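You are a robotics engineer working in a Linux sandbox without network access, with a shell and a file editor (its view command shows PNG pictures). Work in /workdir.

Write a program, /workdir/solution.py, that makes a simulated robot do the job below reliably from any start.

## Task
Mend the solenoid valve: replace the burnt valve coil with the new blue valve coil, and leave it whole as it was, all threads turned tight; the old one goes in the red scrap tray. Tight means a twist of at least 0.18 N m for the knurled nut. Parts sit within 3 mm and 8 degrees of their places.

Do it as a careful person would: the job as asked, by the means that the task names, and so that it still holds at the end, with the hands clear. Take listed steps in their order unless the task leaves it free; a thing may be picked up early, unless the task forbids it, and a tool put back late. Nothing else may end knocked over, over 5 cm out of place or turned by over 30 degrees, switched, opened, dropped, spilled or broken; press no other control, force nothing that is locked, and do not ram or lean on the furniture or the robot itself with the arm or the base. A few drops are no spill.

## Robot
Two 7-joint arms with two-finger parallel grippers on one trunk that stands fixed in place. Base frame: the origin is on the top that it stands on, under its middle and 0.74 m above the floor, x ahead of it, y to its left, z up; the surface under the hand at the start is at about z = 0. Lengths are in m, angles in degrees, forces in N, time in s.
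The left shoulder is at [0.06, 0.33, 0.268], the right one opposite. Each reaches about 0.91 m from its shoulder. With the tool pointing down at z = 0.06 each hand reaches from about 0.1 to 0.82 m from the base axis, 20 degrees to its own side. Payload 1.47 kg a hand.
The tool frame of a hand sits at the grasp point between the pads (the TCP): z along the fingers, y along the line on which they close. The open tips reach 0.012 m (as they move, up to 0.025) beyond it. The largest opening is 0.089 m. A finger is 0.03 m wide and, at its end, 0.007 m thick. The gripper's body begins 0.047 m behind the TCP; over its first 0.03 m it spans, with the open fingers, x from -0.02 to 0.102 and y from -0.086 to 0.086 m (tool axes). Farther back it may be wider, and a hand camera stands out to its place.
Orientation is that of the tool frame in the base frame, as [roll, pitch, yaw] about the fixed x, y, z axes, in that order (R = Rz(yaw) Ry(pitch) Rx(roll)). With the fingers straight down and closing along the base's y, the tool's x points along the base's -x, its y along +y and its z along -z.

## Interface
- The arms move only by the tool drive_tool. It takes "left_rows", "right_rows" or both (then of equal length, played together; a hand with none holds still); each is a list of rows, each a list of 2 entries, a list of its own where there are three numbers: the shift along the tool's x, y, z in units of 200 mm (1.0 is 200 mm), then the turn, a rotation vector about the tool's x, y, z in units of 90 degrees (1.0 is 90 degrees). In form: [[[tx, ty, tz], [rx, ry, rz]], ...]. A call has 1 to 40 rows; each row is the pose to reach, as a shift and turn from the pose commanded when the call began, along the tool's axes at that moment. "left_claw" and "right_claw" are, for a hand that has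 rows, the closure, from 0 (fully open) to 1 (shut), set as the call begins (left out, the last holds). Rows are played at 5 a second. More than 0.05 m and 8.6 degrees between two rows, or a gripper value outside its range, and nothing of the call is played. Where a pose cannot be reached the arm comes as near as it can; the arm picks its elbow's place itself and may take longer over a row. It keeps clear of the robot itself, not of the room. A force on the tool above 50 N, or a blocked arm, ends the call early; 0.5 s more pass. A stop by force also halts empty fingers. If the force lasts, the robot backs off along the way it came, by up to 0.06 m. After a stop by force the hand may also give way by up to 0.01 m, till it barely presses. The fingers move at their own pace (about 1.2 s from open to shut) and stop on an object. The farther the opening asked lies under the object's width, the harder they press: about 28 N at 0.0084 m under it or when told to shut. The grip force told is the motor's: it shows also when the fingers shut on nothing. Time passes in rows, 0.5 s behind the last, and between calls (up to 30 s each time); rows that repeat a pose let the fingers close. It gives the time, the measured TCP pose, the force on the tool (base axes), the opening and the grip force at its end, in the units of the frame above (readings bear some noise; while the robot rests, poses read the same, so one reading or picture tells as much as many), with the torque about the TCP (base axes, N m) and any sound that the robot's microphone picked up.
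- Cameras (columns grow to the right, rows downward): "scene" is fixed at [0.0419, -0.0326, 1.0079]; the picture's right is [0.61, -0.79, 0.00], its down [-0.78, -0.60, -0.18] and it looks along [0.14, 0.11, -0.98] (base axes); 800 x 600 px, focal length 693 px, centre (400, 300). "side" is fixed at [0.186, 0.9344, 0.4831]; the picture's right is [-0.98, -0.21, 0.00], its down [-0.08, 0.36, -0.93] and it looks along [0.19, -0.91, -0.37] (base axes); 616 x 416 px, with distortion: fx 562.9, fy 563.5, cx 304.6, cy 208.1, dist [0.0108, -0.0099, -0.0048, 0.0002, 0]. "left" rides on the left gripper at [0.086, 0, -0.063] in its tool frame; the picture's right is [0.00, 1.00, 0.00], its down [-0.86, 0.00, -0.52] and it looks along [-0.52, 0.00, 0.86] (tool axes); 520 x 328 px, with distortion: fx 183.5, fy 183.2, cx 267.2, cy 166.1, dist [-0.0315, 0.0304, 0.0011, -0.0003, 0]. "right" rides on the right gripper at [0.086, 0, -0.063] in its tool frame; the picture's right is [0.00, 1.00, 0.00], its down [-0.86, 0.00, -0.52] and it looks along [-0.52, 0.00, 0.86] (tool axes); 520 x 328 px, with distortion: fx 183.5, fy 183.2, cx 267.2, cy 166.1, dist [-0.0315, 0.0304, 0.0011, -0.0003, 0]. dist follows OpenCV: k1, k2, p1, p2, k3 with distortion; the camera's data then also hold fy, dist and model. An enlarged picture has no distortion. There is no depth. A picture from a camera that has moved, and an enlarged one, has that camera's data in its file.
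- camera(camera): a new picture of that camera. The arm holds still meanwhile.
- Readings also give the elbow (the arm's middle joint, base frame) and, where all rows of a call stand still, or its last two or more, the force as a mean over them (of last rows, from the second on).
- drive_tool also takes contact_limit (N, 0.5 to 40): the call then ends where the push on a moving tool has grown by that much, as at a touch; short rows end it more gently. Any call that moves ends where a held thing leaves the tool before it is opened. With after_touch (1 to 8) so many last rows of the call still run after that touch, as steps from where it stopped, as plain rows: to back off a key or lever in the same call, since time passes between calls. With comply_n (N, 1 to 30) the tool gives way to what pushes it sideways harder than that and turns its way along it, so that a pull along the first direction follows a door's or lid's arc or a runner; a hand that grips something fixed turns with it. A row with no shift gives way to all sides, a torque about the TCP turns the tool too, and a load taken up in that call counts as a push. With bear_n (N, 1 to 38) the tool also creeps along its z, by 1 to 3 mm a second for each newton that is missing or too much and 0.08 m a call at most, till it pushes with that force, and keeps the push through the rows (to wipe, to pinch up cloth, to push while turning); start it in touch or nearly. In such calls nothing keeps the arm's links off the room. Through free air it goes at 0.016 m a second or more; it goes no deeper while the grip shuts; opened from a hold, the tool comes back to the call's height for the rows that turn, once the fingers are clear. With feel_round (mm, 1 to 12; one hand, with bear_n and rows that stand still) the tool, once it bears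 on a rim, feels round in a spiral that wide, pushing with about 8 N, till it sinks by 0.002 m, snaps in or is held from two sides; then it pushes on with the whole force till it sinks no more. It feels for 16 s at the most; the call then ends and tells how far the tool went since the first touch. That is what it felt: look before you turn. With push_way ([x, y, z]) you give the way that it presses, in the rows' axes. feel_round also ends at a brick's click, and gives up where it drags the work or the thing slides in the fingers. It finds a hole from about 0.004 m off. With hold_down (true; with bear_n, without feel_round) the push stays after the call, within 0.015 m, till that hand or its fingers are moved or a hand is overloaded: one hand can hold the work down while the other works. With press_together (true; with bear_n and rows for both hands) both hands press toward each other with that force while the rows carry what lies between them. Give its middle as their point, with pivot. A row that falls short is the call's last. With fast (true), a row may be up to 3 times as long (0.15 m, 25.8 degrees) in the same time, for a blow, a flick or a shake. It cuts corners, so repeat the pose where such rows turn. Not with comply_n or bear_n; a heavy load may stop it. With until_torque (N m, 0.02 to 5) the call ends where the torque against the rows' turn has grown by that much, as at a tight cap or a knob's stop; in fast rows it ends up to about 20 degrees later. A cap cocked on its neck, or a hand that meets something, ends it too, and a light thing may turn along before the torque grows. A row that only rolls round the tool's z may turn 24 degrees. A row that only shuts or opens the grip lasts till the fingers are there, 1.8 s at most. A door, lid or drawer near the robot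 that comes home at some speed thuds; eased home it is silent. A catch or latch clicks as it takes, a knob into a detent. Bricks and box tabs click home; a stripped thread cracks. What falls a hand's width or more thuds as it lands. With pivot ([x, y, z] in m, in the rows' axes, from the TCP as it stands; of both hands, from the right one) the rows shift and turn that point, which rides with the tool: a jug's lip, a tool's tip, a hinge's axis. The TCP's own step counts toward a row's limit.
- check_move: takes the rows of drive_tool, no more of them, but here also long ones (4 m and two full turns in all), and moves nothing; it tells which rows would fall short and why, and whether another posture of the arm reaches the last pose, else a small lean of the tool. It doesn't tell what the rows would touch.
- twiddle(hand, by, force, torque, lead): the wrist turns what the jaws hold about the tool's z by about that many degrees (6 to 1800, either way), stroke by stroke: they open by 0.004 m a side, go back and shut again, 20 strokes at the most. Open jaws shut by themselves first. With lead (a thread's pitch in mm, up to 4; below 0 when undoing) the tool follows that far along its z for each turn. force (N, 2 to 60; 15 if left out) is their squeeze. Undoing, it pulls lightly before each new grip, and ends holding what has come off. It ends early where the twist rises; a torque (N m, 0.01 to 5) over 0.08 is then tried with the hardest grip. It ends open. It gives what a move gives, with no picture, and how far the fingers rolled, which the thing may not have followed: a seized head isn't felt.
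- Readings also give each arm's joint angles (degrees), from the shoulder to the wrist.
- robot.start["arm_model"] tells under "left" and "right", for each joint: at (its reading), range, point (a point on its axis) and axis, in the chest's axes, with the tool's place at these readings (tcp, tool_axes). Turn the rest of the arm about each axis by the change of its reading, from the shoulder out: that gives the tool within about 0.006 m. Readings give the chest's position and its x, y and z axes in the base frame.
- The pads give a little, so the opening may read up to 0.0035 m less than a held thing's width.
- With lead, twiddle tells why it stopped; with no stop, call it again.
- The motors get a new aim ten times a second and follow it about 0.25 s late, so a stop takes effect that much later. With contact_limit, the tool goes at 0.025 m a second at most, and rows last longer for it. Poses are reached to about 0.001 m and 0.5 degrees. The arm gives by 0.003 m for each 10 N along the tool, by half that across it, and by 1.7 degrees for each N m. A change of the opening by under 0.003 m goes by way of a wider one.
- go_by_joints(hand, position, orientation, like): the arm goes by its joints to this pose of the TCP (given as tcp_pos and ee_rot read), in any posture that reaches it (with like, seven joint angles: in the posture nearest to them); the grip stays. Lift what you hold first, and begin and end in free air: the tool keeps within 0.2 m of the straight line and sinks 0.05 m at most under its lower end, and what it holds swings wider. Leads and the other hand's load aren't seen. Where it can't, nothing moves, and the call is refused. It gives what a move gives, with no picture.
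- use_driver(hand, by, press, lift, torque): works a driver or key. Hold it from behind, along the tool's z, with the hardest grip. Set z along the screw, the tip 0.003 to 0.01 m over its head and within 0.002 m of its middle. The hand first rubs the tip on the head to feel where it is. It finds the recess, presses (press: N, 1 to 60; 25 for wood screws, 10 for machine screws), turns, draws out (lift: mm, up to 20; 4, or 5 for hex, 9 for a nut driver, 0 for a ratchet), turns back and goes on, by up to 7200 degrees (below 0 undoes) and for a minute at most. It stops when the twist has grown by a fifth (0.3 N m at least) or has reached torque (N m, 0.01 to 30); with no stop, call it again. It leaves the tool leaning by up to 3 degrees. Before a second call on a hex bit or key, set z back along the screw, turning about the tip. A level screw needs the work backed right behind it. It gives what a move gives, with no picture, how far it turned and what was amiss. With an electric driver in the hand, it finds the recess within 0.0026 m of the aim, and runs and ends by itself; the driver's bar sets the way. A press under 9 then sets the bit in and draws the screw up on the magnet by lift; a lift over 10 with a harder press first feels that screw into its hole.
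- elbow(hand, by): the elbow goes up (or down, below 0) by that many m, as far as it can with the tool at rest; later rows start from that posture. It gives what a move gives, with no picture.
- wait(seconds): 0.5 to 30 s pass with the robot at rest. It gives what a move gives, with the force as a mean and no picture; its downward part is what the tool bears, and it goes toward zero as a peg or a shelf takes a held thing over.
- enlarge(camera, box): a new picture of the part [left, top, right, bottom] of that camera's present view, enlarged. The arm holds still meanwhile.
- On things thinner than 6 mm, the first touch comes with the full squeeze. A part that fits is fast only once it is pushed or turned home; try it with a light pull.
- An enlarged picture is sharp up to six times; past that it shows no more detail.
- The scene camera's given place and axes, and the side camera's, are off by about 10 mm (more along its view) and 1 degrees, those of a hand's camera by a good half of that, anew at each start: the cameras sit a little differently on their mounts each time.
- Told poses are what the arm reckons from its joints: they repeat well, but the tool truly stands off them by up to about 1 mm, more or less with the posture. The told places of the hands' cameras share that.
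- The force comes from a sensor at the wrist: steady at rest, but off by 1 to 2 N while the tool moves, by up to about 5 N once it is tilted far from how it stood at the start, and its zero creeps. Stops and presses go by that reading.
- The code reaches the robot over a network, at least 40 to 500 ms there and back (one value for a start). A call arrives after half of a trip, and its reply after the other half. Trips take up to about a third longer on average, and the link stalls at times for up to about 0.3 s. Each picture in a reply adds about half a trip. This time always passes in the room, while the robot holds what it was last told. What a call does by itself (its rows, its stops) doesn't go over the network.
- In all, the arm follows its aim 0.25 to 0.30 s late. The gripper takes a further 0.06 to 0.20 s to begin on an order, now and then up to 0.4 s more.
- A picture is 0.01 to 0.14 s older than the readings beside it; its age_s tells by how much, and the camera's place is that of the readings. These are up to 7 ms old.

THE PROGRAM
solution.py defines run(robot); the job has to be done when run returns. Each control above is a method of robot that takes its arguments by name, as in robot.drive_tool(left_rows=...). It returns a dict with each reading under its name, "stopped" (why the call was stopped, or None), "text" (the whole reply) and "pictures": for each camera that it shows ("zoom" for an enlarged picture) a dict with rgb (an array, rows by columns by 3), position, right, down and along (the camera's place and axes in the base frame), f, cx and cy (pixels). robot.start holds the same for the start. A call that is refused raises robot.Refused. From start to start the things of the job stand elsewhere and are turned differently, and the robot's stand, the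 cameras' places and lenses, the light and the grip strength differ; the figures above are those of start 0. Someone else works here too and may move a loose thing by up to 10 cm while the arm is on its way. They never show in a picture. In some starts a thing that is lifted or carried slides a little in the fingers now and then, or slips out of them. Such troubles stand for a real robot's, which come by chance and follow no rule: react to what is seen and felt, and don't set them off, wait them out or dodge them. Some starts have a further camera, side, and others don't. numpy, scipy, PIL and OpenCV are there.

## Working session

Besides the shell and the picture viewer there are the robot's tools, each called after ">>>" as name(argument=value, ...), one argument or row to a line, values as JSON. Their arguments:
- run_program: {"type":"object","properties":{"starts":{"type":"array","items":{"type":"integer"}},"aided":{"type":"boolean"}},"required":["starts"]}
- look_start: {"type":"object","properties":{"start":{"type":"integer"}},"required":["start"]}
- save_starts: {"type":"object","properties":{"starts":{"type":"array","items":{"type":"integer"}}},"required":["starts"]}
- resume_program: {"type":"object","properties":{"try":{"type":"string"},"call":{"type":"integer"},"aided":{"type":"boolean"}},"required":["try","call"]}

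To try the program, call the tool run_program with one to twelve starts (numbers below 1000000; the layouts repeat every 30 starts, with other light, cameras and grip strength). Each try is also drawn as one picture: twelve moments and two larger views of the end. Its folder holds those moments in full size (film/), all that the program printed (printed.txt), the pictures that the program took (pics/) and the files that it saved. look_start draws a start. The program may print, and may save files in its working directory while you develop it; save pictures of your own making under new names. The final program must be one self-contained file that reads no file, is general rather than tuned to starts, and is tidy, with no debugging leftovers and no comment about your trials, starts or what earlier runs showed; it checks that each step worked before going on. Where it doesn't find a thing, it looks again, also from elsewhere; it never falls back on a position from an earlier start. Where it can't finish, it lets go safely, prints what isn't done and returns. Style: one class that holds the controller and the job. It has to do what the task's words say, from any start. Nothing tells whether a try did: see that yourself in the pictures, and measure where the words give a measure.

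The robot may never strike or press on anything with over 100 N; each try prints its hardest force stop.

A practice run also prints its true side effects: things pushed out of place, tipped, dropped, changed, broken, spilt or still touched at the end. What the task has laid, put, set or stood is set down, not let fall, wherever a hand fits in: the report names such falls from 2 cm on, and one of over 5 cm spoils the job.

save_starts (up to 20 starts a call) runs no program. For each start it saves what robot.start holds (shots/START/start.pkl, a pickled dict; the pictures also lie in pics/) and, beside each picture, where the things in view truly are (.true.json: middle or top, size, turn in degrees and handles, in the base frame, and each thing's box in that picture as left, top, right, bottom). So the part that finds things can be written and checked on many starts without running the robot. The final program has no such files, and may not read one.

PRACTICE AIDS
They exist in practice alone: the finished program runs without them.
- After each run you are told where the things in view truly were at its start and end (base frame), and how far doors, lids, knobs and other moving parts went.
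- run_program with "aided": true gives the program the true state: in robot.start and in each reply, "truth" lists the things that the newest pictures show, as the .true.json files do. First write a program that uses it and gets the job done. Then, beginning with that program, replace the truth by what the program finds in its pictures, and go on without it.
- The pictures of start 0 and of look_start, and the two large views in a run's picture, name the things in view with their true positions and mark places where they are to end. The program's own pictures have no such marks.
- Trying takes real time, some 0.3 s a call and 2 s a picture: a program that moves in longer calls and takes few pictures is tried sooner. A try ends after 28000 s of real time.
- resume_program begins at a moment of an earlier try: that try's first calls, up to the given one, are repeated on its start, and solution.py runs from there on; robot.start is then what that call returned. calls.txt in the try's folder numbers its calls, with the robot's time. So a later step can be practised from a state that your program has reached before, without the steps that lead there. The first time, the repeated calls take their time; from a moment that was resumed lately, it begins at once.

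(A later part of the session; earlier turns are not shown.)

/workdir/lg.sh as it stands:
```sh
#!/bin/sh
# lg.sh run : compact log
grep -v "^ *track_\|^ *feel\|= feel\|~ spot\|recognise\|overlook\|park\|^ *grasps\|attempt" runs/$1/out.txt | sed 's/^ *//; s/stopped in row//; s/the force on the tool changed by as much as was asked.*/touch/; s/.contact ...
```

>>> run_program(
  starts=[86,64,65,70,73,75],
  aided=true,
)

```text
start 86: the program ran to its end; ended at 1661 s after 748 calls; force stops 0; side effects: sv coil was dropped, not set down; picture: runs/013_start86/film.png
truly, at the start (base frame, m): solenoid valve middle [0.174, -0.198, 0.049], turned -30.0 degrees; blue valve coil middle [0.306, 0.13, 0.024], turned 71.0 degrees; knurled nut middle [0.174, -0.198, 0.095], turned -30.0 degrees; burnt valve coil middle [0.173, -0.202, 0.069], turned -30.0 degrees; red scrap tray top [0.358, -0.4, 0.004], turned 86.0 degrees; valve leaflet middle [0.595, -0.216, 0.133], turned -91.0 degrees; spares board middle [0.334, 0.059, 0.005], turned -94.0 degrees; red scrap tray middle [0.358, -0.4, 0.015], turned -94.0 degrees
truly, at the end (base frame, m): solenoid valve middle [0.175, -0.199, 0.049], turned -30.0 degrees; blue valve coil middle [0.478, -0.203, 0.024], turned 2.0 degrees; knurled nut middle [0.277, -0.253, 0.008], turned 139.0 degrees; burnt valve coil middle [0.361, -0.401, 0.023], turned 0.0 degrees; red scrap tray top [0.358, -0.4, 0.004], turned 86.0 degrees; red scrap tray middle [0.358, -0.4, 0.015], turned -94.0 degrees; spares board middle [0.334, 0.059, 0.005], turned -94.0 degrees; valve leaflet middle [0.596, -0.216, 0.133], turned -91.0 degrees
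TEST new coil 0 True tilt 0
DROPPED [-19.3   73.85  23.26] 90
TEST new coil 1 True tilt 0
DROPPED [266.14 146.4   23.94] 90
fetch: the new coil isn't to be seen
fetch: the new coil isn't to be seen
fetch: the new coil isn't to be seen
fetch: the new coil isn't to be seen
fetch: the new coil isn't to be seen
TEST new coil 2 False tilt 90
TEST nut 0 True tilt 0
DROPPED [-31.29 218.05   7.97] 0
TEST nut 1 True tilt 0
DROPPED [35.68 85.83  7.96] 0
TEST nut 2 True tilt 0
DROPPED [115.36   3.63   7.94] 180

start 64: the program ran to its end; ended at 787 s after 316 calls; force stops 0; side effects: none; picture: runs/013_start64/film.png
truly, at the start (base frame, m): solenoid valve middle [0.208, 0.044, 0.049], turned -104.0 degrees; blue valve coil middle [0.286, 0.185, 0.019], turned -38.0 degrees; knurled nut middle [0.208, 0.044, 0.095], turned -104.0 degrees; burnt valve coil middle [0.205, 0.045, 0.069], turned -104.0 degrees; red scrap tray top [0.244, -0.143, 0.004], turned 92.0 degrees; valve leaflet middle [0.502, -0.014, 0.133], turned -107.0 degrees; red scrap tray middle [0.244, -0.143, 0.015], turned -88.0 degrees; spares board middle [0.261, 0.324, 0.005], turned -93.0 degrees
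truly, at the end (base frame, m): solenoid valve middle [0.208, 0.044, 0.049], turned -104.0 degrees; blue valve coil middle [0.184, -0.062, 0.018], turned -95.0 degrees; knurled nut middle [0.167, -0.024, 0.015], turned 117.0 degrees; burnt valve coil middle [0.24, -0.144, 0.023], turned -118.0 degrees; red scrap tray top [0.244, -0.148, 0.004], turned 94.0 degrees; red scrap tray middle [0.244, -0.148, 0.015], turned -86.0 degrees; valve leaflet middle [0.502, -0.014, 0.133], turned -107.0 degrees; spares board middle [0.261, 0.324, 0.005], turned -93.0 degrees
fetch: the new coil has moved
TEST new coil 0 True tilt 0
DROPPED [-91.22  48.78  24.1 ] 19
TEST new coil 1 True tilt 19
DROPPED [107.84   2.44  17.88] 90
fetch: the new coil can't be reached
fetch: the new coil can't be reached
fetch: the new coil can't be reached
fetch: the new coil can't be reached
fetch: the new coil can't be reached
TEST new coil 2 False tilt 90
TEST nut 0 True tilt 1
DROPPED [ 13.41 126.17   7.9 ] 0
TEST nut 1 True tilt 0
DROPPED [ 76.54 -24.2   15.04] 134
fetch: the nut can't be reached
fetch: the nut can't be reached
fetch: the nut can't be reached
fetch: the nut can't be reached
fetch: the nut can't be reached
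TEST nut 2 False tilt 134

start 65: the program ran to its end; ended at 1061 s after 479 calls; force stops 0; side effects: sv coil was dropped, not set down; picture: runs/013_start65/film.png
truly, at the start (base frame, m): solenoid valve middle [0.34, 0.129, 0.049], turned -96.0 degrees; blue valve coil middle [0.225, 0.037, 0.019], turned -167.0 degrees; knurled nut middle [0.34, 0.129, 0.095], turned -96.0 degrees; burnt valve coil middle [0.336, 0.129, 0.069], turned -96.0 degrees; red scrap tray top [0.276, -0.146, 0.004], turned 73.0 degrees; valve leaflet middle [0.548, 0.145, 0.133], turned -95.0 degrees; spares board middle [0.268, 0.313, 0.005], turned -83.0 degrees; red scrap tray middle [0.276, -0.146, 0.015], turned -107.0 degrees
truly, at the end (base frame, m): solenoid valve middle [0.339, 0.129, 0.049], turned -96.0 degrees; blue valve coil middle [0.336, 0.129, 0.069], turned -96.0 degrees; knurled nut middle [0.434, 0.094, 0.008], turned -108.0 degrees; burnt valve coil middle [0.269, -0.14, 0.023], turned -90.0 degrees; red scrap tray top [0.276, -0.146, 0.004], turned 73.0 degrees; valve leaflet middle [0.549, 0.145, 0.133], turned -95.0 degrees; spares board middle [0.268, 0.313, 0.005], turned -83.0 degrees; red scrap tray middle [0.276, -0.146, 0.015], turned -107.0 degrees
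TEST new coil 0 True tilt 0
DROPPED [-112.79   83.96   19.44] 0
TEST new coil 1 True tilt 0
DROPPED [103.07  16.22  19.22] 0
TEST new coil 2 True tilt 0
DROPPED [122.2  -24.07  19.21] 0
fit_new_coil: the new coil can't be reached
TEST nut 0 True tilt 0
DROPPED [144.81  59.56   7.56] 0
fetch: the nut can't be reached
TEST nut 1 True tilt 0
DROPPED [-54.34  82.34   7.81] 0
fetch: the nut has moved
fetch: the nut can't be reached
TEST nut 2 True tilt 0
DROPPED [25.5  98.16  7.73] 0
fit_nut: the nut can't be reached
fit_nut: the nut can't be reached
fit_nut: the nut can't be reached
fit_nut: the nut can't be reached
fit_nut: the nut can't be reached
fit_nut: the nut can't be reached
fit_nut: the nut can't be reached
fit_nut: the nut can't be reached

start 70: the program ran to its end; ended at 1590 s after 857 calls; force stops 0; side effects: none; picture: runs/013_start70/film.png
truly, at the start (base frame, m): solenoid valve middle [0.185, 0.099, 0.049], turned -120.0 degrees; blue valve coil middle [0.343, 0.134, 0.019], turned 166.0 degrees; knurled nut middle [0.185, 0.099, 0.095], turned -120.0 degrees; burnt valve coil middle [0.182, 0.101, 0.069], turned -120.0 degrees; red scrap tray top [0.272, -0.109, 0.004], turned 102.0 degrees; valve leaflet middle [0.563, -0.01, 0.133], turned -82.0 degrees; red scrap tray middle [0.272, -0.109, 0.015], turned -78.0 degrees; spares board middle [0.258, 0.29, 0.005], turned -86.0 degrees
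truly, at the end (base frame, m): solenoid valve middle [0.184, 0.099, 0.049], turned -120.0 degrees; blue valve coil middle [0.158, 0.318, 0.024], turned -175.0 degrees; knurled nut middle [0.25, 0.17, 0.008], turned 154.0 degrees; burnt valve coil middle [0.27, -0.109, 0.023], turned -120.0 degrees; red scrap tray top [0.272, -0.109, 0.004], turned 102.0 degrees; spares board middle [0.258, 0.29, 0.005], turned -86.0 degrees; red scrap tray middle [0.272, -0.109, 0.015], turned -78.0 degrees; valve leaflet middle [0.563, -0.01, 0.133], turned -82.0 degrees
TEST new coil 0 True tilt 0
DROPPED [-174.22 -133.07   23.98] 90
fetch: the new coil isn't to be seen
fetch: the new coil isn't to be seen
fetch: the new coil isn't to be seen
fetch: the new coil isn't to be seen
fetch: the new coil isn't to be seen
TEST new coil 1 False tilt 90
TEST nut 0 True tilt 0
DROPPED [97.69 -4.15  8.06] 180
fetch: the nut can't be reached
fetch: the nut can't be reached
fetch: the nut can't be reached
TEST nut 1 True tilt 0
DROPPED [ 36.26 101.25   8.05] 0
TEST nut 2 True tilt 0
DROPPED [-93.92  20.76   7.94] 0

start 73: the program ran to its end; ended at 1382 s after 654 calls; force stops 0; side effects: sv coil was dropped, not set down; picture: runs/013_start73/film.png
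truly, at the start (base frame, m): solenoid valve middle [0.368, 0.041, 0.049], turned -72.0 degrees; blue valve coil middle [0.205, 0.134, 0.019], turned 21.0 degrees; knurled nut middle [0.368, 0.041, 0.095], turned -72.0 degrees; burnt valve coil middle [0.364, 0.04, 0.069], turned -72.0 degrees; red scrap tray top [0.279, -0.2, 0.004], turned 64.0 degrees; valve leaflet middle [0.578, 0.11, 0.133], turned -90.0 degrees; spares board middle [0.316, 0.228, 0.005], turned -84.0 degrees; red scrap tray middle [0.279, -0.2, 0.015], turned -116.0 degrees
truly, at the end (base frame, m): solenoid valve middle [0.367, 0.041, 0.049], turned -72.0 degrees; blue valve coil middle [0.364, 0.039, 0.069], turned -72.0 degrees; knurled nut middle [0.367, 0.041, 0.095], turned 94.0 degrees; burnt valve coil middle [0.274, -0.202, 0.023], turned -89.0 degrees; red scrap tray top [0.279, -0.2, 0.004], turned 64.0 degrees; spares board middle [0.316, 0.228, 0.005], turned -84.0 degrees; valve leaflet middle [0.58, 0.11, 0.133], turned -90.0 degrees; red scrap tray middle [0.279, -0.2, 0.015], turned -116.0 degrees
fetch: the new coil has moved
TEST new coil 0 True tilt 0
DROPPED [-99.57  68.87  19.3 ] 180
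TEST new coil 1 True tilt 0
DROPPED [102.68  24.44  18.08] 90
fetch: the new coil isn't to be seen
TEST new coil 2 True tilt 0
DROPPED [105.63   2.44  19.17] 0
TEST nut 0 True tilt 0
DROPPED [51.58 58.78 12.57] 47
TEST nut 1 True tilt 47
DROPPED [124.02   7.24   7.86] 180
fetch: the nut can't be reached
fetch: a move fell short: out of reach
fetch: a move fell short: out of reach
TEST nut 2 True tilt 0
DROPPED [ 87.34 -14.25  13.87] 90
fit_nut: a move fell short: out of reach
fit_nut: a move fell short: out of reach
MENDED

start 75: the program ran to its end; ended at 1348 s after 620 calls; force stops 0; side effects: none; picture: runs/013_start75/film.png
truly, at the start (base frame, m): solenoid valve middle [0.269, 0.13, 0.049], turned -93.0 degrees; blue valve coil middle [0.226, 0.004, 0.019], turned 20.0 degrees; knurled nut middle [0.269, 0.13, 0.095], turned -93.0 degrees; burnt valve coil middle [0.265, 0.13, 0.069], turned -93.0 degrees; red scrap tray top [0.283, -0.131, 0.004], turned 83.0 degrees; valve leaflet middle [0.547, 0.18, 0.133], turned -90.0 degrees; red scrap tray middle [0.283, -0.131, 0.015], turned -97.0 degrees; spares board middle [0.222, 0.305, 0.005], turned -61.0 degrees
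truly, at the end (base frame, m): solenoid valve middle [0.269, 0.13, 0.049], turned -93.0 degrees; blue valve coil middle [0.265, 0.13, 0.069], turned -93.0 degrees; knurled nut middle [0.349, -0.056, 0.014], turned -63.0 degrees; burnt valve coil middle [0.279, -0.126, 0.023], turned -90.0 degrees; red scrap tray top [0.283, -0.131, 0.004], turned 83.0 degrees; spares board middle [0.222, 0.305, 0.005], turned -61.0 degrees; red scrap tray middle [0.283, -0.131, 0.015], turned -97.0 degrees; valve leaflet middle [0.547, 0.18, 0.133], turned -90.0 degrees
TEST new coil 0 True tilt 0
DROPPED [-90.98 126.25  19.03] 90
TEST new coil 1 True tilt 0
DROPPED [-108.76   37.05   24.95] 58
TEST new coil 2 True tilt 58
DROPPED [ 171.92 -187.85   19.21] 0
fit_new_coil: the fingers met something on the way to the new coil
fit_new_coil: a move fell short: out of reach
fit_new_coil: the fingers met something on the way to the new coil
fit_new_coil: the fingers met something on the way to the new coil
fit_new_coil: the fingers met something on the way to the new coil
fit_new_coil: a move fell short: out of reach
fit_new_coil: a move fell short: out of reach
fit_new_coil: a move fell short: out of reach
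TEST nut 0 True tilt 0
DROPPED [91.07 12.88  8.3 ] 0
TEST nut 1 True tilt 1
DROPPED [-45.1  -39.18  19.46] 180
fetch: the nut isn't in the fingers
TEST nut 2 True tilt 0
DROPPED [181.2   89.06  14.14] 90
fit_nut: the nut can't be reached
fit_nut: the nut can't be reached
fit_nut: the nut can't be reached
fit_nut: the nut can't be reached
fit_nut: the nut can't be reached
fit_nut: the nut has moved
fit_nut: the nut can't be reached
fit_nut: the nut can't be reached
```

```bash
cd /workdir; for s in 86 65 73 75; do ./lg.sh 013_start$s | sed -n '/^hold_over_tray/,/= recheck/p' | grep -v "^= \|^hold\|^rel\|^rech\|^set_d" | tail -6 | cut -c1-130; echo; done; grep -il "drop" runs/013_start65/*.txt;  grep -i "fall\|fell \|dropped," runs/013_start65/printed.txt runs/013_start65/calls.txt | head -3
```

```text
~ fit_held old coil (<360.8 -396.0 53.1 y-0.7 l0.5>,0.6918) TRUE [361, -401, 53] y0 t0 #36
> r {3.0} t295 <361.4 -391.0 34.5 y89.9 l28.4v> g40.0 STOP  18: touch
> r {3.0} t296 <361.2 -390.8 34.5 y90.0 l28.3v> g40.0 STOP  2: touch
> r {c0.37} t298 <361.2 -390.8 34.4 y90.0 l28.3v> g56.0
> r  t299 <360.8 -371.6 70.2 y90.0 l28.3v> g56.0
~ fe old coil (<361.1 -395.6 23.1 y-0.7 l0.3>,0.589) TRUE [361, -401, 23] y0 t0 #37

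~ fit_held old coil (<272.8 -139.2 53.2 y-90.2 l0.5>,0.7246) TRUE [269, -139, 53] y-90 t0 #36
> l {3.0} t295 <271.6 -139.0 35.4 y-0.2 l0.1v> g40.1 STOP  18: touch
> l {3.0} t296 <271.5 -138.8 35.5 y-0.2 l0.2v> g40.1 STOP  3: touch
> l {c0.37} t298 <271.6 -138.9 35.5 y-0.2 l0.2v> g56.1
> l  t299 <271.3 -139.0 75.2 y-0.2 l0.2v> g56.1
~ fe old coil (<272.8 -139.3 22.7 y-90.2 l0.5>,0.6618) TRUE [269, -140, 23] y-90 t0 #37

~ fit_held old coil (<278.7 -202.3 53.7 y-89.6 l1.3>,0.6978) TRUE [274, -202, 53] y-89 t0 #36
> l {3.0} t281 <278.0 -201.8 35.6 y0.1 l0.0v> g40.0 STOP  19: touch
> l {3.0} t282 <278.1 -201.9 35.7 y0.1 l0.0v> g40.0 STOP  3: touch
> l {c0.37} t283 <278.1 -202.0 35.9 y0.1 l0.0v> g56.2
> l  t285 <277.6 -201.1 75.4 y0.1 l0.1v> g56.2
~ fe old coil (<278.5 -202.9 22.9 y-89.6 l0.5>,0.625) TRUE [274, -202, 23] y-89 t0 #37

~ fit_held old coil (<282.5 -126.5 53.4 y-89.8 l0.4>,0.7015) TRUE [279, -126, 54] y-90 t0 #36
> l {3.0} t297 <282.3 -125.6 35.8 y0.2 l0.1v> g40.0 STOP  18: touch
> l {3.0} t298 <282.3 -125.8 35.7 y0.2 l0.1v> g40.0 STOP  3: touch
> l {c0.37} t300 <282.4 -126.0 35.9 y0.2 l0.1v> g55.9
> l  t302 <282.0 -125.8 75.6 y0.2 l0.1v> g55.9
~ fe old coil (<282.8 -126.9 23.1 y-89.9 l0.4>,0.5912) TRUE [279, -126, 23] y-90 t0 #37

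runs/013_start65/out.txt
runs/013_start65/printed.txt
```

```bash
cd /workdir && for s in 86 70 73; do ./lg.sh 013_start$s | grep "fit_part new\|isn't to be\|part_places\|choose_hand None\|DROPPED" | grep -m1 -B22 "isn't to be" | sed -n '/DROPPED/,$p' | tac | sed '/DROPPED/q' | tac | head -9| cut -c1-150; echo; done;  for s in 73 75; do ./lg.sh 013_start$s | grep -B3 "fell short\|met something" | grep -v "^--\|^= \|^~\|^rech" | head -16| cut -c1-150; echo; done
```

```text
PRINT DROPPED [266.14 146.4   23.94] 90 #63
= choose_hand None right
~ fit_part new coil (<221.6 -202.3 -3.2 y88.9 l22.0>,0) TRUE [478, -203, 24] y2 t90 #66
~ part_places new coil ([ 485.3 -192.    20. ]) TRUE [478, -203, 24] y2 t90 #67
~ fit_part new coil (<521.0 -177.4 5.4 y-129.7 l20.7>,0.3086) TRUE [478, -203, 24] y2 t90 #70
~ part_places new coil ([ 460.6 -239.7   20. ]) TRUE [478, -203, 24] y2 t90 #71 #72 #73 #74
~ fit_part new coil (<482.1 -203.1 31.6 y103.6 l42.4>,0.4123) TRUE [478, -203, 24] y2 t90 #77
~ part_places new coil ([ 460.6 -239.6   20. ]) TRUE [478, -203, 24] y2 t90 #78 #79 #80 #81
~ part_places new coil ([ 477.7 -212.4   20. ]) TRUE [478, -203, 24] y2 t90 #82 #83 #84 #85

PRINT DROPPED [-174.22 -133.07   23.98] 90 #43
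= choose_hand None left
~ fit_part new coil (<185.1 150.7 5.3 y24.9 l32.3>,0.1743) TRUE [158, 318, 24] y-175 t90 #46
~ part_places new coil ([159.7 343.   20. ]) TRUE [158, 318, 24] y-175 t90 #47
~ fit_part new coil (<158.6 316.5 34.5 y-41.4 l2.9>,0.2676) TRUE [158, 318, 24] y-175 t90 #50
~ part_places new coil ([163.7 316.9  20. ]) TRUE [158, 318, 24] y-175 t90 #51 #52 #53 #54
~ fit_part new coil (<158.2 320.3 33.1 y177.9 l0.6>,0.2185) TRUE [158, 318, 24] y-175 t90 #57
~ part_places new coil ([174.4 318.   20. ]) TRUE [158, 318, 24] y-175 t90 #58 #59 #60 #61
~ part_places new coil ([174.6 318.1  20. ]) TRUE [158, 318, 24] y-175 t90 #62 #63 #64 #65

PRINT DROPPED [102.68  24.44  18.08] 90 #73
= choose_hand None left
~ fit_part new coil (<410.0 -19.4 -24.9 y165.7 l56.0>,0.1761) TRUE [424, -50, 18] y-6 t90 #76
~ part_places new coil ([422.8 -45.   20. ]) TRUE [424, -50, 18] y-6 t90 #77
~ fit_part new coil (<404.8 1.3 -4.1 y19.8 l17.2v>,0) TRUE [424, -50, 18] y-6 t90 #80
~ part_places new coil ([423.1 -57.   20. ]) TRUE [424, -50, 18] y-6 t90 #81 #82 #83 #84
~ part_places new coil ([414.5 -49.4  20. ]) TRUE [424, -50, 18] y-6 t90 #85 #86 #87 #88
~ part_places new coil ([423.2 -56.8  20. ]) TRUE [424, -50, 18] y-6 t90 #89 #90 #91 #92
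~ part_places new coil ([423.1 -56.8  20. ]) TRUE [424, -50, 18] y-6 t90 #93 #94 #95 #96

release
> l {c0.51} t1008 <229.0 -0.6 27.1 y-60.0 l55.2v> g43.6
> l  t1010 <217.1 20.7 44.3 y-60.0 l55.2v> g43.6
PRINT fetch: a move fell short: out of reach
> wait l {'seconds': 1.0} t1012 <217.2 20.6 44.2 y-60.0 l55.2v> g43.6 q [69, 43, -1, 173, 6, -91, 5]
retreat
> l  t1014 <216.9 20.5 80.1 y-60.0 l55.2v> g43.6
PRINT fetch: a move fell short: out of reach
release
> l {c0.51} t1144 <231.5 -4.1 26.6 y-59.9 l55.1v> g43.6
> l  t1145 <217.6 19.0 46.1 y-59.9 l55.1v> g43.6
PRINT fit_nut: a move fell short: out of reach
> wait l {'seconds': 1.0} t1147 <217.8 18.9 45.9 y-59.9 l55.1v> g43.6 q [65, 42, 2, 173, 6, -90, 3]
retreat
> l  t1149 <217.2 19.5 84.8 y-59.9 l55.1v> g43.6
PRINT fit_nut: a move fell short: out of reach

> l {6.0} t552 <78.2 -40.3 36.0 y126.1 l40.1v> g54.9
PRINT fit_new_coil: the fingers met something on the way to the new coil
> wait l {'seconds': 1.0} t553 <78.4 -40.4 36.1 y126.1 l40.1v> g54.9 q [77, 28, 1, 115, 16, 75, -165]
retreat
> l  t554 <78.4 -40.4 36.1 y126.1 l40.1v> g54.9
PRINT fit_new_coil: a move fell short: out of reach
> l {6.0} t588 <76.9 -37.7 43.1 y-52.7 l28.0v> g54.9
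PRINT fit_new_coil: the fingers met something on the way to the new coil
> l {6.0} t630 <78.5 -40.4 37.8 y126.5 l40.0v> g54.9
PRINT fit_new_coil: the fingers met something on the way to the new coil
> l {6.0} t677 <78.0 -39.4 36.7 y127.4 l40.0v> g54.9
PRINT fit_new_coil: the fingers met something on the way to the new coil
> wait l {'seconds': 1.0} t678 <78.1 -39.4 36.8 y127.4 l40.0v> g54.9 q [77, 28, 1, 116, 16, 74, -164]
retreat
> l  t679 <78.1 -39.4 36.8 y127.4 l40.0v> g54.9
PRINT fit_new_coil: a move fell short: out of reach
```

```bash
cd /workdir && cat mk.sh && wc -l src/* && cat src/a_shapes.py src/b_vision.py
```

```text
#!/bin/sh
# mk.sh dev [extra.py] | final
cd /workdir; cat src/[a-x]_*.py > solution.py
[ "$1" = dev ] && cat dev_tail.py $2 >> solution.py
python3 -m pyflakes solution.py 2>/dev/null | head; python3 -c "import ast;ast.parse(open('solution.py').read())"; wc -l solution.py
  244 src/a_shapes.py
  179 src/b_vision.py
  206 src/c_search.py
   88 src/d_arms.py
  812 src/e_job.py
 1529 total
"""Mend the solenoid valve: change its burnt coil for the blue one and tighten the nut.

Things are found by fitting small solid models to the pictures. The same models keep the
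arms clear of them. Poses are 4 x 4 matrices in the base frame, lengths are in metres and
angles in degrees, unless a name or docstring says otherwise.
"""
import itertools
from types import SimpleNamespace

import cv2
import numpy as np
from scipy import ndimage
from scipy.spatial.transform import Rotation

MM = 0.001
UP = np.array([0.0, 0.0, 1.0])


# ---------------------------------------------------------------- geometry

def shift(x=0.0, y=0.0, z=0.0):
    pose = np.eye(4)
    pose[:3, 3] = x, y, z
    return pose


def turn(x=0.0, y=0.0, z=0.0):
    """The pose of a rotation vector."""
    pose = np.eye(4)
    pose[:3, :3] = cv2.Rodrigues(np.radians([x, y, z]))[0]
    return pose


def inverse(pose):
    return np.linalg.inv(pose)


def apply(pose, points):
    return points @ pose[:3, :3].T + pose[:3, 3]


def unit(vectors):
    return vectors / (np.linalg.norm(vectors, axis=-1, keepdims=True) + 1e-12)


def wrap(angle):
    return (angle + 180.0) % 360.0 - 180.0


def heading(vector):
    return np.degrees(np.arctan2(vector[1], vector[0]))


def lean(pose):
    """The angle between a pose's z axis and the vertical."""
    return np.degrees(np.arccos(np.clip(pose[2, 2], -1.0, 1.0)))


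def rotation_vector(pose):
    return Rotation.from_matrix(pose[:3, :3]).as_rotvec(degrees=True)


def apart(a, b):
    return np.linalg.norm(a[:3, 3] - b[:3, 3])


def about(pose, rotation):
    """The pose turned about its own origin by a rotation given in base axes."""
    turned = rotation @ pose
    turned[:3, 3] = pose[:3, 3]
    return turned


def upright(pose):
    """The pose turned by the least angle that brings its z axis up."""
    return about(pose, turn(*unit(np.cross(pose[:3, 2], UP + [1e-6, 0, 0])) * lean(pose)))


# ---------------------------------------------------------------- models of the things

def prism(outline, low, high, side, ends=None, at=None, solid=True):
    """A convex prism, in mm, with the colours of its side and of its two ends."""
    at = np.eye(4) if at is None else at
    count = len(outline)
    foot, top = (apply(at, np.c_[outline, np.full(count, z)]) * MM for z in (low, high))
    way = np.roll(foot, -1, axis=0) - foot
    normals = np.vstack([unit(np.cross(way, at[:3, 2])), at[:3, 2], -at[:3, 2]])
    offsets = (normals * np.vstack([foot, top[0], foot[0]])).sum(axis=1)
    return SimpleNamespace(foot=foot, top=top, normals=normals, offsets=offsets, solid=solid,
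                           colours=[side] * count + [side if ends is None else ends] * 2)


def block(x0, x1, y0, y1, *rest, **options):
    return prism([(x0, y0), (x1, y0), (x1, y1), (x0, y1)], *rest, **options)


def rod(radius, *rest, sides=48, **options):
    angles = np.arange(sides) * 2 * np.pi / sides
    return prism(radius * np.c_[np.cos(angles), np.sin(angles)], *rest, **options)


def mark(x, y, z, radius, flip=0, sides=16):
    """A round mark on a face, such as a screw's head or the mouth of a bore."""
    return rod(radius, -0.01, 0, "", "steel", sides=sides, at=shift(x, y, z) @ turn(x=flip), solid=False)


def apron(half_x, half_y, width):
    """The strips of bare mat round a rectangular foot."""
    return [block(-x, x, y + 2, y + width, -0.1, 0, "", "green", at=turn(z=90 * k), solid=False)
            for k, (x, y) in enumerate([(half_x, half_y), (half_y, half_x)] * 2)]


def faces(part):
    """Each face of a prism: its number, its corners counter-clockwise and its neighbours."""
    count = len(part.foot)
    for i in range(count):
        j = (i + 1) % count
        corners = [part.foot[i], part.foot[j], part.top[j], part.top[i]]
        yield i, np.array(corners), [count + 1, j, count, (i - 1) % count]
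    yield count, part.top, range(count)
    yield count + 1, part.foot[::-1], [(count - 2 - i) % count for i in range(count)]


def model(parts, spacing):
    """Prisms with sample points, about so many mm apart, along their edges and on their faces."""
    edges, patches = [], []
    for part in parts:
        size = np.ptp(np.vstack([part.foot, part.top]), axis=0).max()
        for number, corners, neighbours in faces(part):
            colour, normal = part.colours[number], part.normals[number]
            if not colour:
                continue
            sides = np.roll(corners, -1, axis=0) - corners
            counts = np.ceil(np.linalg.norm(sides, axis=1) / (spacing * MM)).astype(int)
            steps = [(np.arange(n) + 0.5) / n for n in counts]
            for corner, side, along, other in zip(corners, sides, steps, neighbours):
                crease = colour == "steel" and part.normals[other] @ normal < 0.1
                border = part.colours[other] != colour or crease
                edges += [(corner + s * side, unit(side), normal, part.normals[other], border, size, colour)
                          for s in along if colour != "green"]
            if colour == "cap":
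                middle = corners.mean(axis=0)
                patches += [(0.7 * corner + 0.3 * middle, np.cross(corner - middle, side) / 2, colour)
                            for corner, side in zip(corners, sides) if len(corners) > 4]
            elif len(corners) == 4 and (part.solid or normal[2] > 0):
                area = np.linalg.norm(np.cross(sides[0], sides[1])) / counts[0] / counts[1]
                patches += [(corners[0] + s * sides[0] + t * sides[1], area * normal, colour)
                            for s in steps[0] for t in steps[1]]
    return SimpleNamespace(solids=[part for part in parts if part.solid],
                           edges=columns(edges, "point tangent normal beyond border size colour"),
                           patches=columns(patches, "point area colour"))


def columns(rows, names):
    return SimpleNamespace(**{name: np.array(column) for name, column in zip(names.split(), zip(*rows))})


def barrel(colour):
    """A coil without its connector: the coloured wrap, the end caps and the bore."""
    return [rod(19.8, -17.9, 17.9, colour, ""), rod(19.2, -19, 19, "cap"),
            mark(0, 0, 19.05, 7.5, sides=32), mark(0, 0, -19.05, 7.5, flip=180, sides=32)]


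def connector():
    """A coil's connector: toward -y from the coil's middle, with the pins in its lower half."""
    pins = [block(x - 0.4, x + 0.4, -27.6, -22.9, -7.1, -1.2, "steel") for x in (-6, 0, 6)]
    return [block(-10.6, 10.6, -22.9, -15, -11.2, 10.1, "steel"), *pins]


def valve():
    corners = list(itertools.product((-1, 1), repeat=2))
    return model([block(-70, 70, -50, 50, 7.2, 11.2, "slate"),
                  block(-69, 69, -49, 49, 0, 8, ""),
                  block(-24.3, 24.3, -17.75, 17.75, 11, 44.5, "brass"),
                  block(-22, 22, -22, 22, 42, 47, ""),
                  rod(15, -40.4, 40.4, "brass", sides=6, at=shift(z=26.7) @ turn(y=90)),
                  rod(13, 46, 50, "", "steel", sides=6),
                  rod(7, 49, 88, "steel", sides=24),
                  rod(4.65, 86, 97.8, "steel", sides=24),
                  *(mark(59 * x, 39 * y, 13, 2.65) for x, y in corners),
                  *(mark(17.2 * x, 17.3 * y, 48, 2.35) for x, y in corners),
                  *apron(70, 50, 14)], 6)


def tray():
    walls = [block(-65, 65, 61, 65, 0, 30, "red", at=turn(z=90 * k)) for k in range(4)]
    return model([block(-61, 61, -61, 61, 0, 4, "", "red"), *walls, *apron(65, 65, 20)], 16)


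def leaflet():
    across = turn(z=90) @ turn(x=90)
    sheet = prism([(-96, 0), (-94, 0), (43, 264), (41, 265)], -210, 210, "paper", "", at=across)
    stand = prism([(-90, 0), (97, 0), (43, 260)], -210, 210, "", at=across)
    drawings = {"dark": [(30, 174, 12, 116), (-160, -40, 20, 50), (-185, -85, 148, 172)],
                "brass": [(60, 144, 48, 80), (-135, -65, 42, 76), (-165, -105, 168, 198)]}
    printed = [block(*box, 0, 0.1, "", colour, at=shift(y=-96) @ turn(x=62.6), solid=False)
               for colour, boxes in drawings.items() for box in boxes]
    return model([sheet, stand, *printed, *apron(210, 96, 50)[1:]], 20)


MODELS = {
    "valve": valve(),
    "tray": tray(),
    "leaflet": leaflet(),
    "board": model([block(-50, 50, -50, 50, 0, 10, "wood")], 12),
    "new coil": model(barrel("blue") + connector(), 3),
    "old coil": model(barrel("brown") + connector(), 3),
    "nut": model([rod(13.75, -3.5, 7.5, "steel", sides=32), rod(9, -7.5, -3.5, "", "steel", sides=24),
                  mark(0, 0, 7.55, 5.25), mark(0, 0, -7.55, 5.25, flip=180)], 4),
}
BARRELS = {"new coil": model(barrel("blue"), 3), "old coil": model(barrel("brown"), 3), "nut": MODELS["nut"]}
CONNECTOR = model(connector(), 2)


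def fingers(gap):
    """The two fingers as solids in the tool frame."""
    half, tip = gap / 2 / MM, finger_reach(gap) / MM
    return [part for at in (np.eye(4), turn(z=180))
            for part in (block(-15, 15, half, half + 7, tip - 45, tip, "", at=at),
                         block(-10, 10, half + 3, half + 15, tip - 80, tip - 7, "", at=at))]


def finger_reach(gap):
    """How far the finger tips stand beyond the TCP at an opening."""
    return np.interp(gap, [0.0, 0.028, 0.05, 0.07, 0.089], [0.022, 0.025, 0.0245, 0.02, 0.012])


def clearance(solids, pose, points):
    """How far, at the least, each point is from solids at a pose; below 0 inside them."""
    local = apply(inverse(pose), points)
    return np.min([(local @ s.normals.T - s.offsets).max(axis=-1) for s in solids], axis=0)


def crosses(solids, pose, starts, ends):
    """Which of the straight stretches pass through solids at a pose."""
    starts, ends = apply(inverse(pose), starts), apply(inverse(pose), ends)
    hit = np.zeros(len(starts), bool)
    for s in solids:
        rate = (ends - starts) @ s.normals.T + 1e-12
        when = (s.offsets - 0.2 * MM - starts @ s.normals.T) / rate
        enters = np.where(rate < 0, when, 0.0).max(axis=1)
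        hit |= np.maximum(enters, 0.0) < np.minimum(np.where(rate > 0, when, 1.0).min(axis=1), 1.0)
    return hit


# ---------------------------------------------------------------- pictures

MAT = np.array([0.72, 1.0, 0.82], np.float32)

# Hue, saturation and brightness ranges, in pictures balanced so that the green mat has the colour MAT.
COLOURS = {
    "green": ((120, 165), (0.16, 0.6), (0.2, 9)),
    "red": ((-15, 12), (0.45, 1), (0.2, 9)),
    "wood": ((30, 62), (0.2, 0.46), (0.55, 9)),
    "brass": ((36, 64), (0.44, 1), (0.2, 9)),
    "brown": ((10, 36), (0.35, 1), (0.1, 0.9)),
    "blue": ((205, 245), (0.4, 1), (0.12, 9)),
    "slate": ((-20, 340), (0, 0.2), (0.3, 1.6)),
    "dark": ((-20, 340), (0, 0.2), (0.1, 0.8)),
    "steel": ((-20, 340), (0, 0.15), (0.5, 9)),
    "cap": ((-20, 340), (0, 0.16), (0.2, 9)),
}

# The mix of red, green and blue that falls where one leaves a face of that colour.
CONTRAST = {
    "red": (0.7, -0.7, 0), "wood": (1, -0.5, -0.5), "brass": (0.7, 0, -0.7), "brown": (1, -1, 0),
    "blue": (0, -0.7, 0.7), "slate": (0.5, -1.2, 0.7), "paper": (1, -1, 0), "steel": (0, 0, 0),
    "cap": (0, 0, 0),
}


def mat_gain(rgb):
    """The factors for red, green and blue that bring the mat in a picture to its standard colour."""
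    image = cv2.blur(rgb.astype(np.float32), (5, 5))
    hue, saturation, _ = cv2.split(cv2.cvtColor(image, cv2.COLOR_RGB2HSV))
    mat = (hue > 90) & (hue < 180) & (saturation > 0.18)
    return MAT / np.median(image[mat], axis=0) if mat.mean() > 0.01 else np.full(3, 1 / 128, np.float32)


def make_view(picture, gain, mount=None, screens=()):
    """A balanced picture with its camera.

    mount corrects the camera's told pose; screens are (solids, pose) pairs that may hide things.
    """
    told = shift(*picture["position"])
    told[:3, :3] = Rotation.from_matrix(np.c_[picture["right"], picture["down"], picture["along"]]).as_matrix()
    image = cv2.GaussianBlur(picture["rgb"].astype(np.float32) * gain, (0, 0), 0.8)
    return SimpleNamespace(image=image, told=told, mount=np.eye(4) if mount is None else mount,
                           focus=np.array([picture["f"], picture.get("fy", picture["f"])]),
                           centre=np.array([picture["cx"], picture["cy"]]) - 0.5,
                           distortion=picture.get("dist"), screens=list(screens), masks={})


def eye(view):
    return view.told @ view.mount


def project(view, points):
    """Pixels of points; those behind or far beside the camera fall outside the picture."""
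    local = apply(inverse(eye(view)), points)
    plane = np.clip(local[..., :2] / np.maximum(local[..., 2:], 1e-4), -9, 9)
    if view.distortion is not None:
        k1, k2, p1, p2, k3 = view.distortion
        square = (plane ** 2).sum(axis=-1, keepdims=True)
        radial = 1 + np.minimum(square, 3) * (k1 + np.minimum(square, 3) * (k2 + square * k3))
        plane = plane * (radial + 2 * plane @ np.array([[p2], [p1]])) + square * [p2, p1]
    return plane * view.focus + view.centre


def on_level(view, pixels, height):
    """Where the rays through pixels meet a level plane."""
    plane = (np.asarray(pixels, float) - view.centre) / view.focus
    if view.distortion is not None:
        plane = cv2.undistortPoints(plane[:, None], np.eye(3), np.array(view.distortion, float))[:, 0]
    camera = eye(view)
    rays = np.c_[plane, np.ones(len(plane))] @ camera[:3, :3].T
    return camera[:3, 3] + rays * (height - camera[2, 3]) / np.minimum(rays[:, 2:], -1e-3)


def read(image, pixels, outside=0.0):
    """The picture's values at pixels, interpolated."""
    flat = pixels.reshape(-1, 2).astype(np.float32)
    grid = np.pad(flat, ((0, 1024 - len(flat) % 1024), (0, 0))).reshape(-1, 1024, 2)
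    values = cv2.remap(image, grid, None, cv2.INTER_LINEAR, borderValue=(outside,) * 4)
    return values.reshape((-1,) + image.shape[2:])[:len(flat)].reshape(pixels.shape[:-1] + image.shape[2:])


def mask(view, colour):
    """1 where the picture has a colour, else 0."""
    if colour not in view.masks:
        hsv = cv2.cvtColor(view.image, cv2.COLOR_RGB2HSV)
        hsv[..., 0] = (hsv[..., 0] + 20) % 360 - 20
        low, high = np.transpose(COLOURS[colour])
        view.masks[colour] = ((hsv >= low) & (hsv <= high)).all(axis=2).astype(np.float32)
    return view.masks[colour]


# ---------------------------------------------------------------- fitting models to pictures

def visible_edges(shape, pose, view, screens):
    """The numbers of the edge samples that a camera sees, their points, tangents and outward ways."""
    edges, camera = shape.edges, eye(view)[:3, 3]
    toward = unit(apply(inverse(pose), camera) - edges.point)
    outline = (edges.beyond * toward).sum(axis=1) <= 0
    index = np.flatnonzero(((edges.normal * toward).sum(axis=1) > 0) & (edges.border | outline))
    points = apply(pose, edges.point[index])
    free = np.ones(len(index), bool)
    for solids, at in [(shape.solids, pose), *screens, *view.screens]:
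        free &= ~crosses(solids, at, points, camera)
    for solid in shape.solids:
        if solid.colours[0] not in ("", "steel"):
            backed = crosses([solid], pose, points, 2 * points - camera) & outline[index]
            free &= ~(backed & (edges.colour[index] == solid.colours[0]))
    index, points = index[free], points[free]
    tangents = edges.tangent[index] @ pose[:3, :3].T
    return index, points, tangents, unit(np.cross(tangents, camera - points))


def measure_edges(shape, pose, view, reach, screens=()):
    """For each visible edge sample, how far outward the picture shows its edge, and how clearly."""
    index, points, tangents, outward = visible_edges(shape, pose, view, screens)
    pixel = apart(pose, eye(view)) / view.focus[0]
    step = max(reach / 12, pixel / 2)
    across = np.arange(-14, 15)[:, None, None] * step * outward[:, None, None]
    along = np.arange(-2, 3)[:, None] * max(pixel, 0.3 * MM) * tangents[:, None, None]
    profile = read(view.image, project(view, points[:, None, None] + across + along), np.nan).mean(axis=2)
    inside = np.isfinite(profile[:, 10:19]).all(axis=(1, 2)) & (shape.edges.size[index] > 2 * reach)
    fall = np.nan_to_num(profile[:, :-2] - profile[:, 2:]) * max(1.0, 2 * pixel / step)
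    contrast = np.array([CONTRAST[colour] for colour in shape.edges.colour[index]]).reshape(-1, 1, 3)
    strength = np.where(contrast.any(axis=2), (fall * contrast).sum(axis=2), 0.3 * np.linalg.norm(fall, axis=2))
    left, middle, right = strength[:, :-2], strength[:, 1:-1], strength[:, 2:]
    peaks = np.where((middle >= left) & (middle >= right), middle, 0)
    best = (np.arange(len(index)), (peaks * np.exp(-(np.arange(-12, 13) / 10) ** 2)).argmax(axis=1))
    between = 0.5 * (right - left)[best] / np.maximum((2 * middle - left - right)[best], 1e-6)
    weight = np.clip((peaks[best] - 0.025) / 0.05, 0, 1)
    offset = (best[1] - 12 + np.clip(between, -0.5, 0.5)) * step
    return SimpleNamespace(index=index[inside], point=points[inside], outward=outward[inside],
                           offset=offset[inside], weight=weight[inside], pixel=pixel)


# Which shifts along the base's axes, and which turns about its own, a thing is free to make.
FREE = (1, 1, 1, 1, 1, 1)
FLAT = (1, 1, 0, 0, 0, 1)
ROUND = (1, 1, 1, 1, 1, 0)
SPIN = (0, 0, 0, 0, 0, 1)
SHIFTS = (1, 1, 1, 0, 0, 0)


def fit_edges(group, pose, views, freedom, reaches, screens=(), mount=None):
    """Move a rigid group of (model, place) pairs till its edges lie on those of the pictures.

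    freedom tells which shifts and turns are free; reaches are the search widths in mm, round by
    round. A mount that the views share is fitted too, in place. Gives the pose and the share of
    the edges that were met.
    """
    for reach in reaches:
        rows, offsets, weights, grains = [], [], [], []
        around = [*screens, *((shape.solids, pose @ place) for shape, place in group)]
        for view, (shape, place) in itertools.product(views, group):
            seen = measure_edges(shape, pose @ place, view, reach * MM, around)
            camera = eye(view)
            way = seen.outward @ camera[:3, :3]
            of_thing = np.c_[seen.outward, np.cross(seen.point - pose[:3, 3], seen.outward) @ pose[:3, :3]] * freedom
            of_camera = -np.c_[way, np.cross(apply(inverse(camera), seen.point), way)] * (view.mount is mount)
            rows.append(np.c_[of_thing, of_camera])
            offsets.append(seen.offset)
            weights.append(seen.weight)
            grains.append(np.full(len(seen.offset), 0.15 * MM + 0.5 * seen.pixel))
        rows, offsets, weights, grains = map(np.concatenate, (rows, offsets, weights, grains))
        damping = np.diag(np.repeat([0.01, 0.1, 0.002, 0.003], 3) ** -2.0)
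        change, drift = np.zeros(12), np.zeros(12)
        if mount is not None:
            drift[6:] = *mount[:3, 3], *np.radians(rotation_vector(mount))
        for share in (0.6, 0.3, 0.15, 0.1):
            scale = np.maximum(grains, share * reach * MM)
            trust = weights / scale ** 2 / (1 + ((offsets - rows @ change) / (2 * scale)) ** 2) ** 2
            change = np.linalg.solve((rows.T * trust) @ rows + damping, (rows.T * trust) @ offsets - damping @ drift)
        pose = shift(*change[:3]) @ pose @ turn(*np.degrees(change[3:6]))
        if mount is not None:
            mount[:] = mount @ shift(*change[6:9]) @ turn(*np.degrees(change[9:]))
    met = (weights > 0.1) & (np.abs(offsets - rows @ change) < 3 * grains)
    return pose, met.sum() / max(len(met), 40)
```

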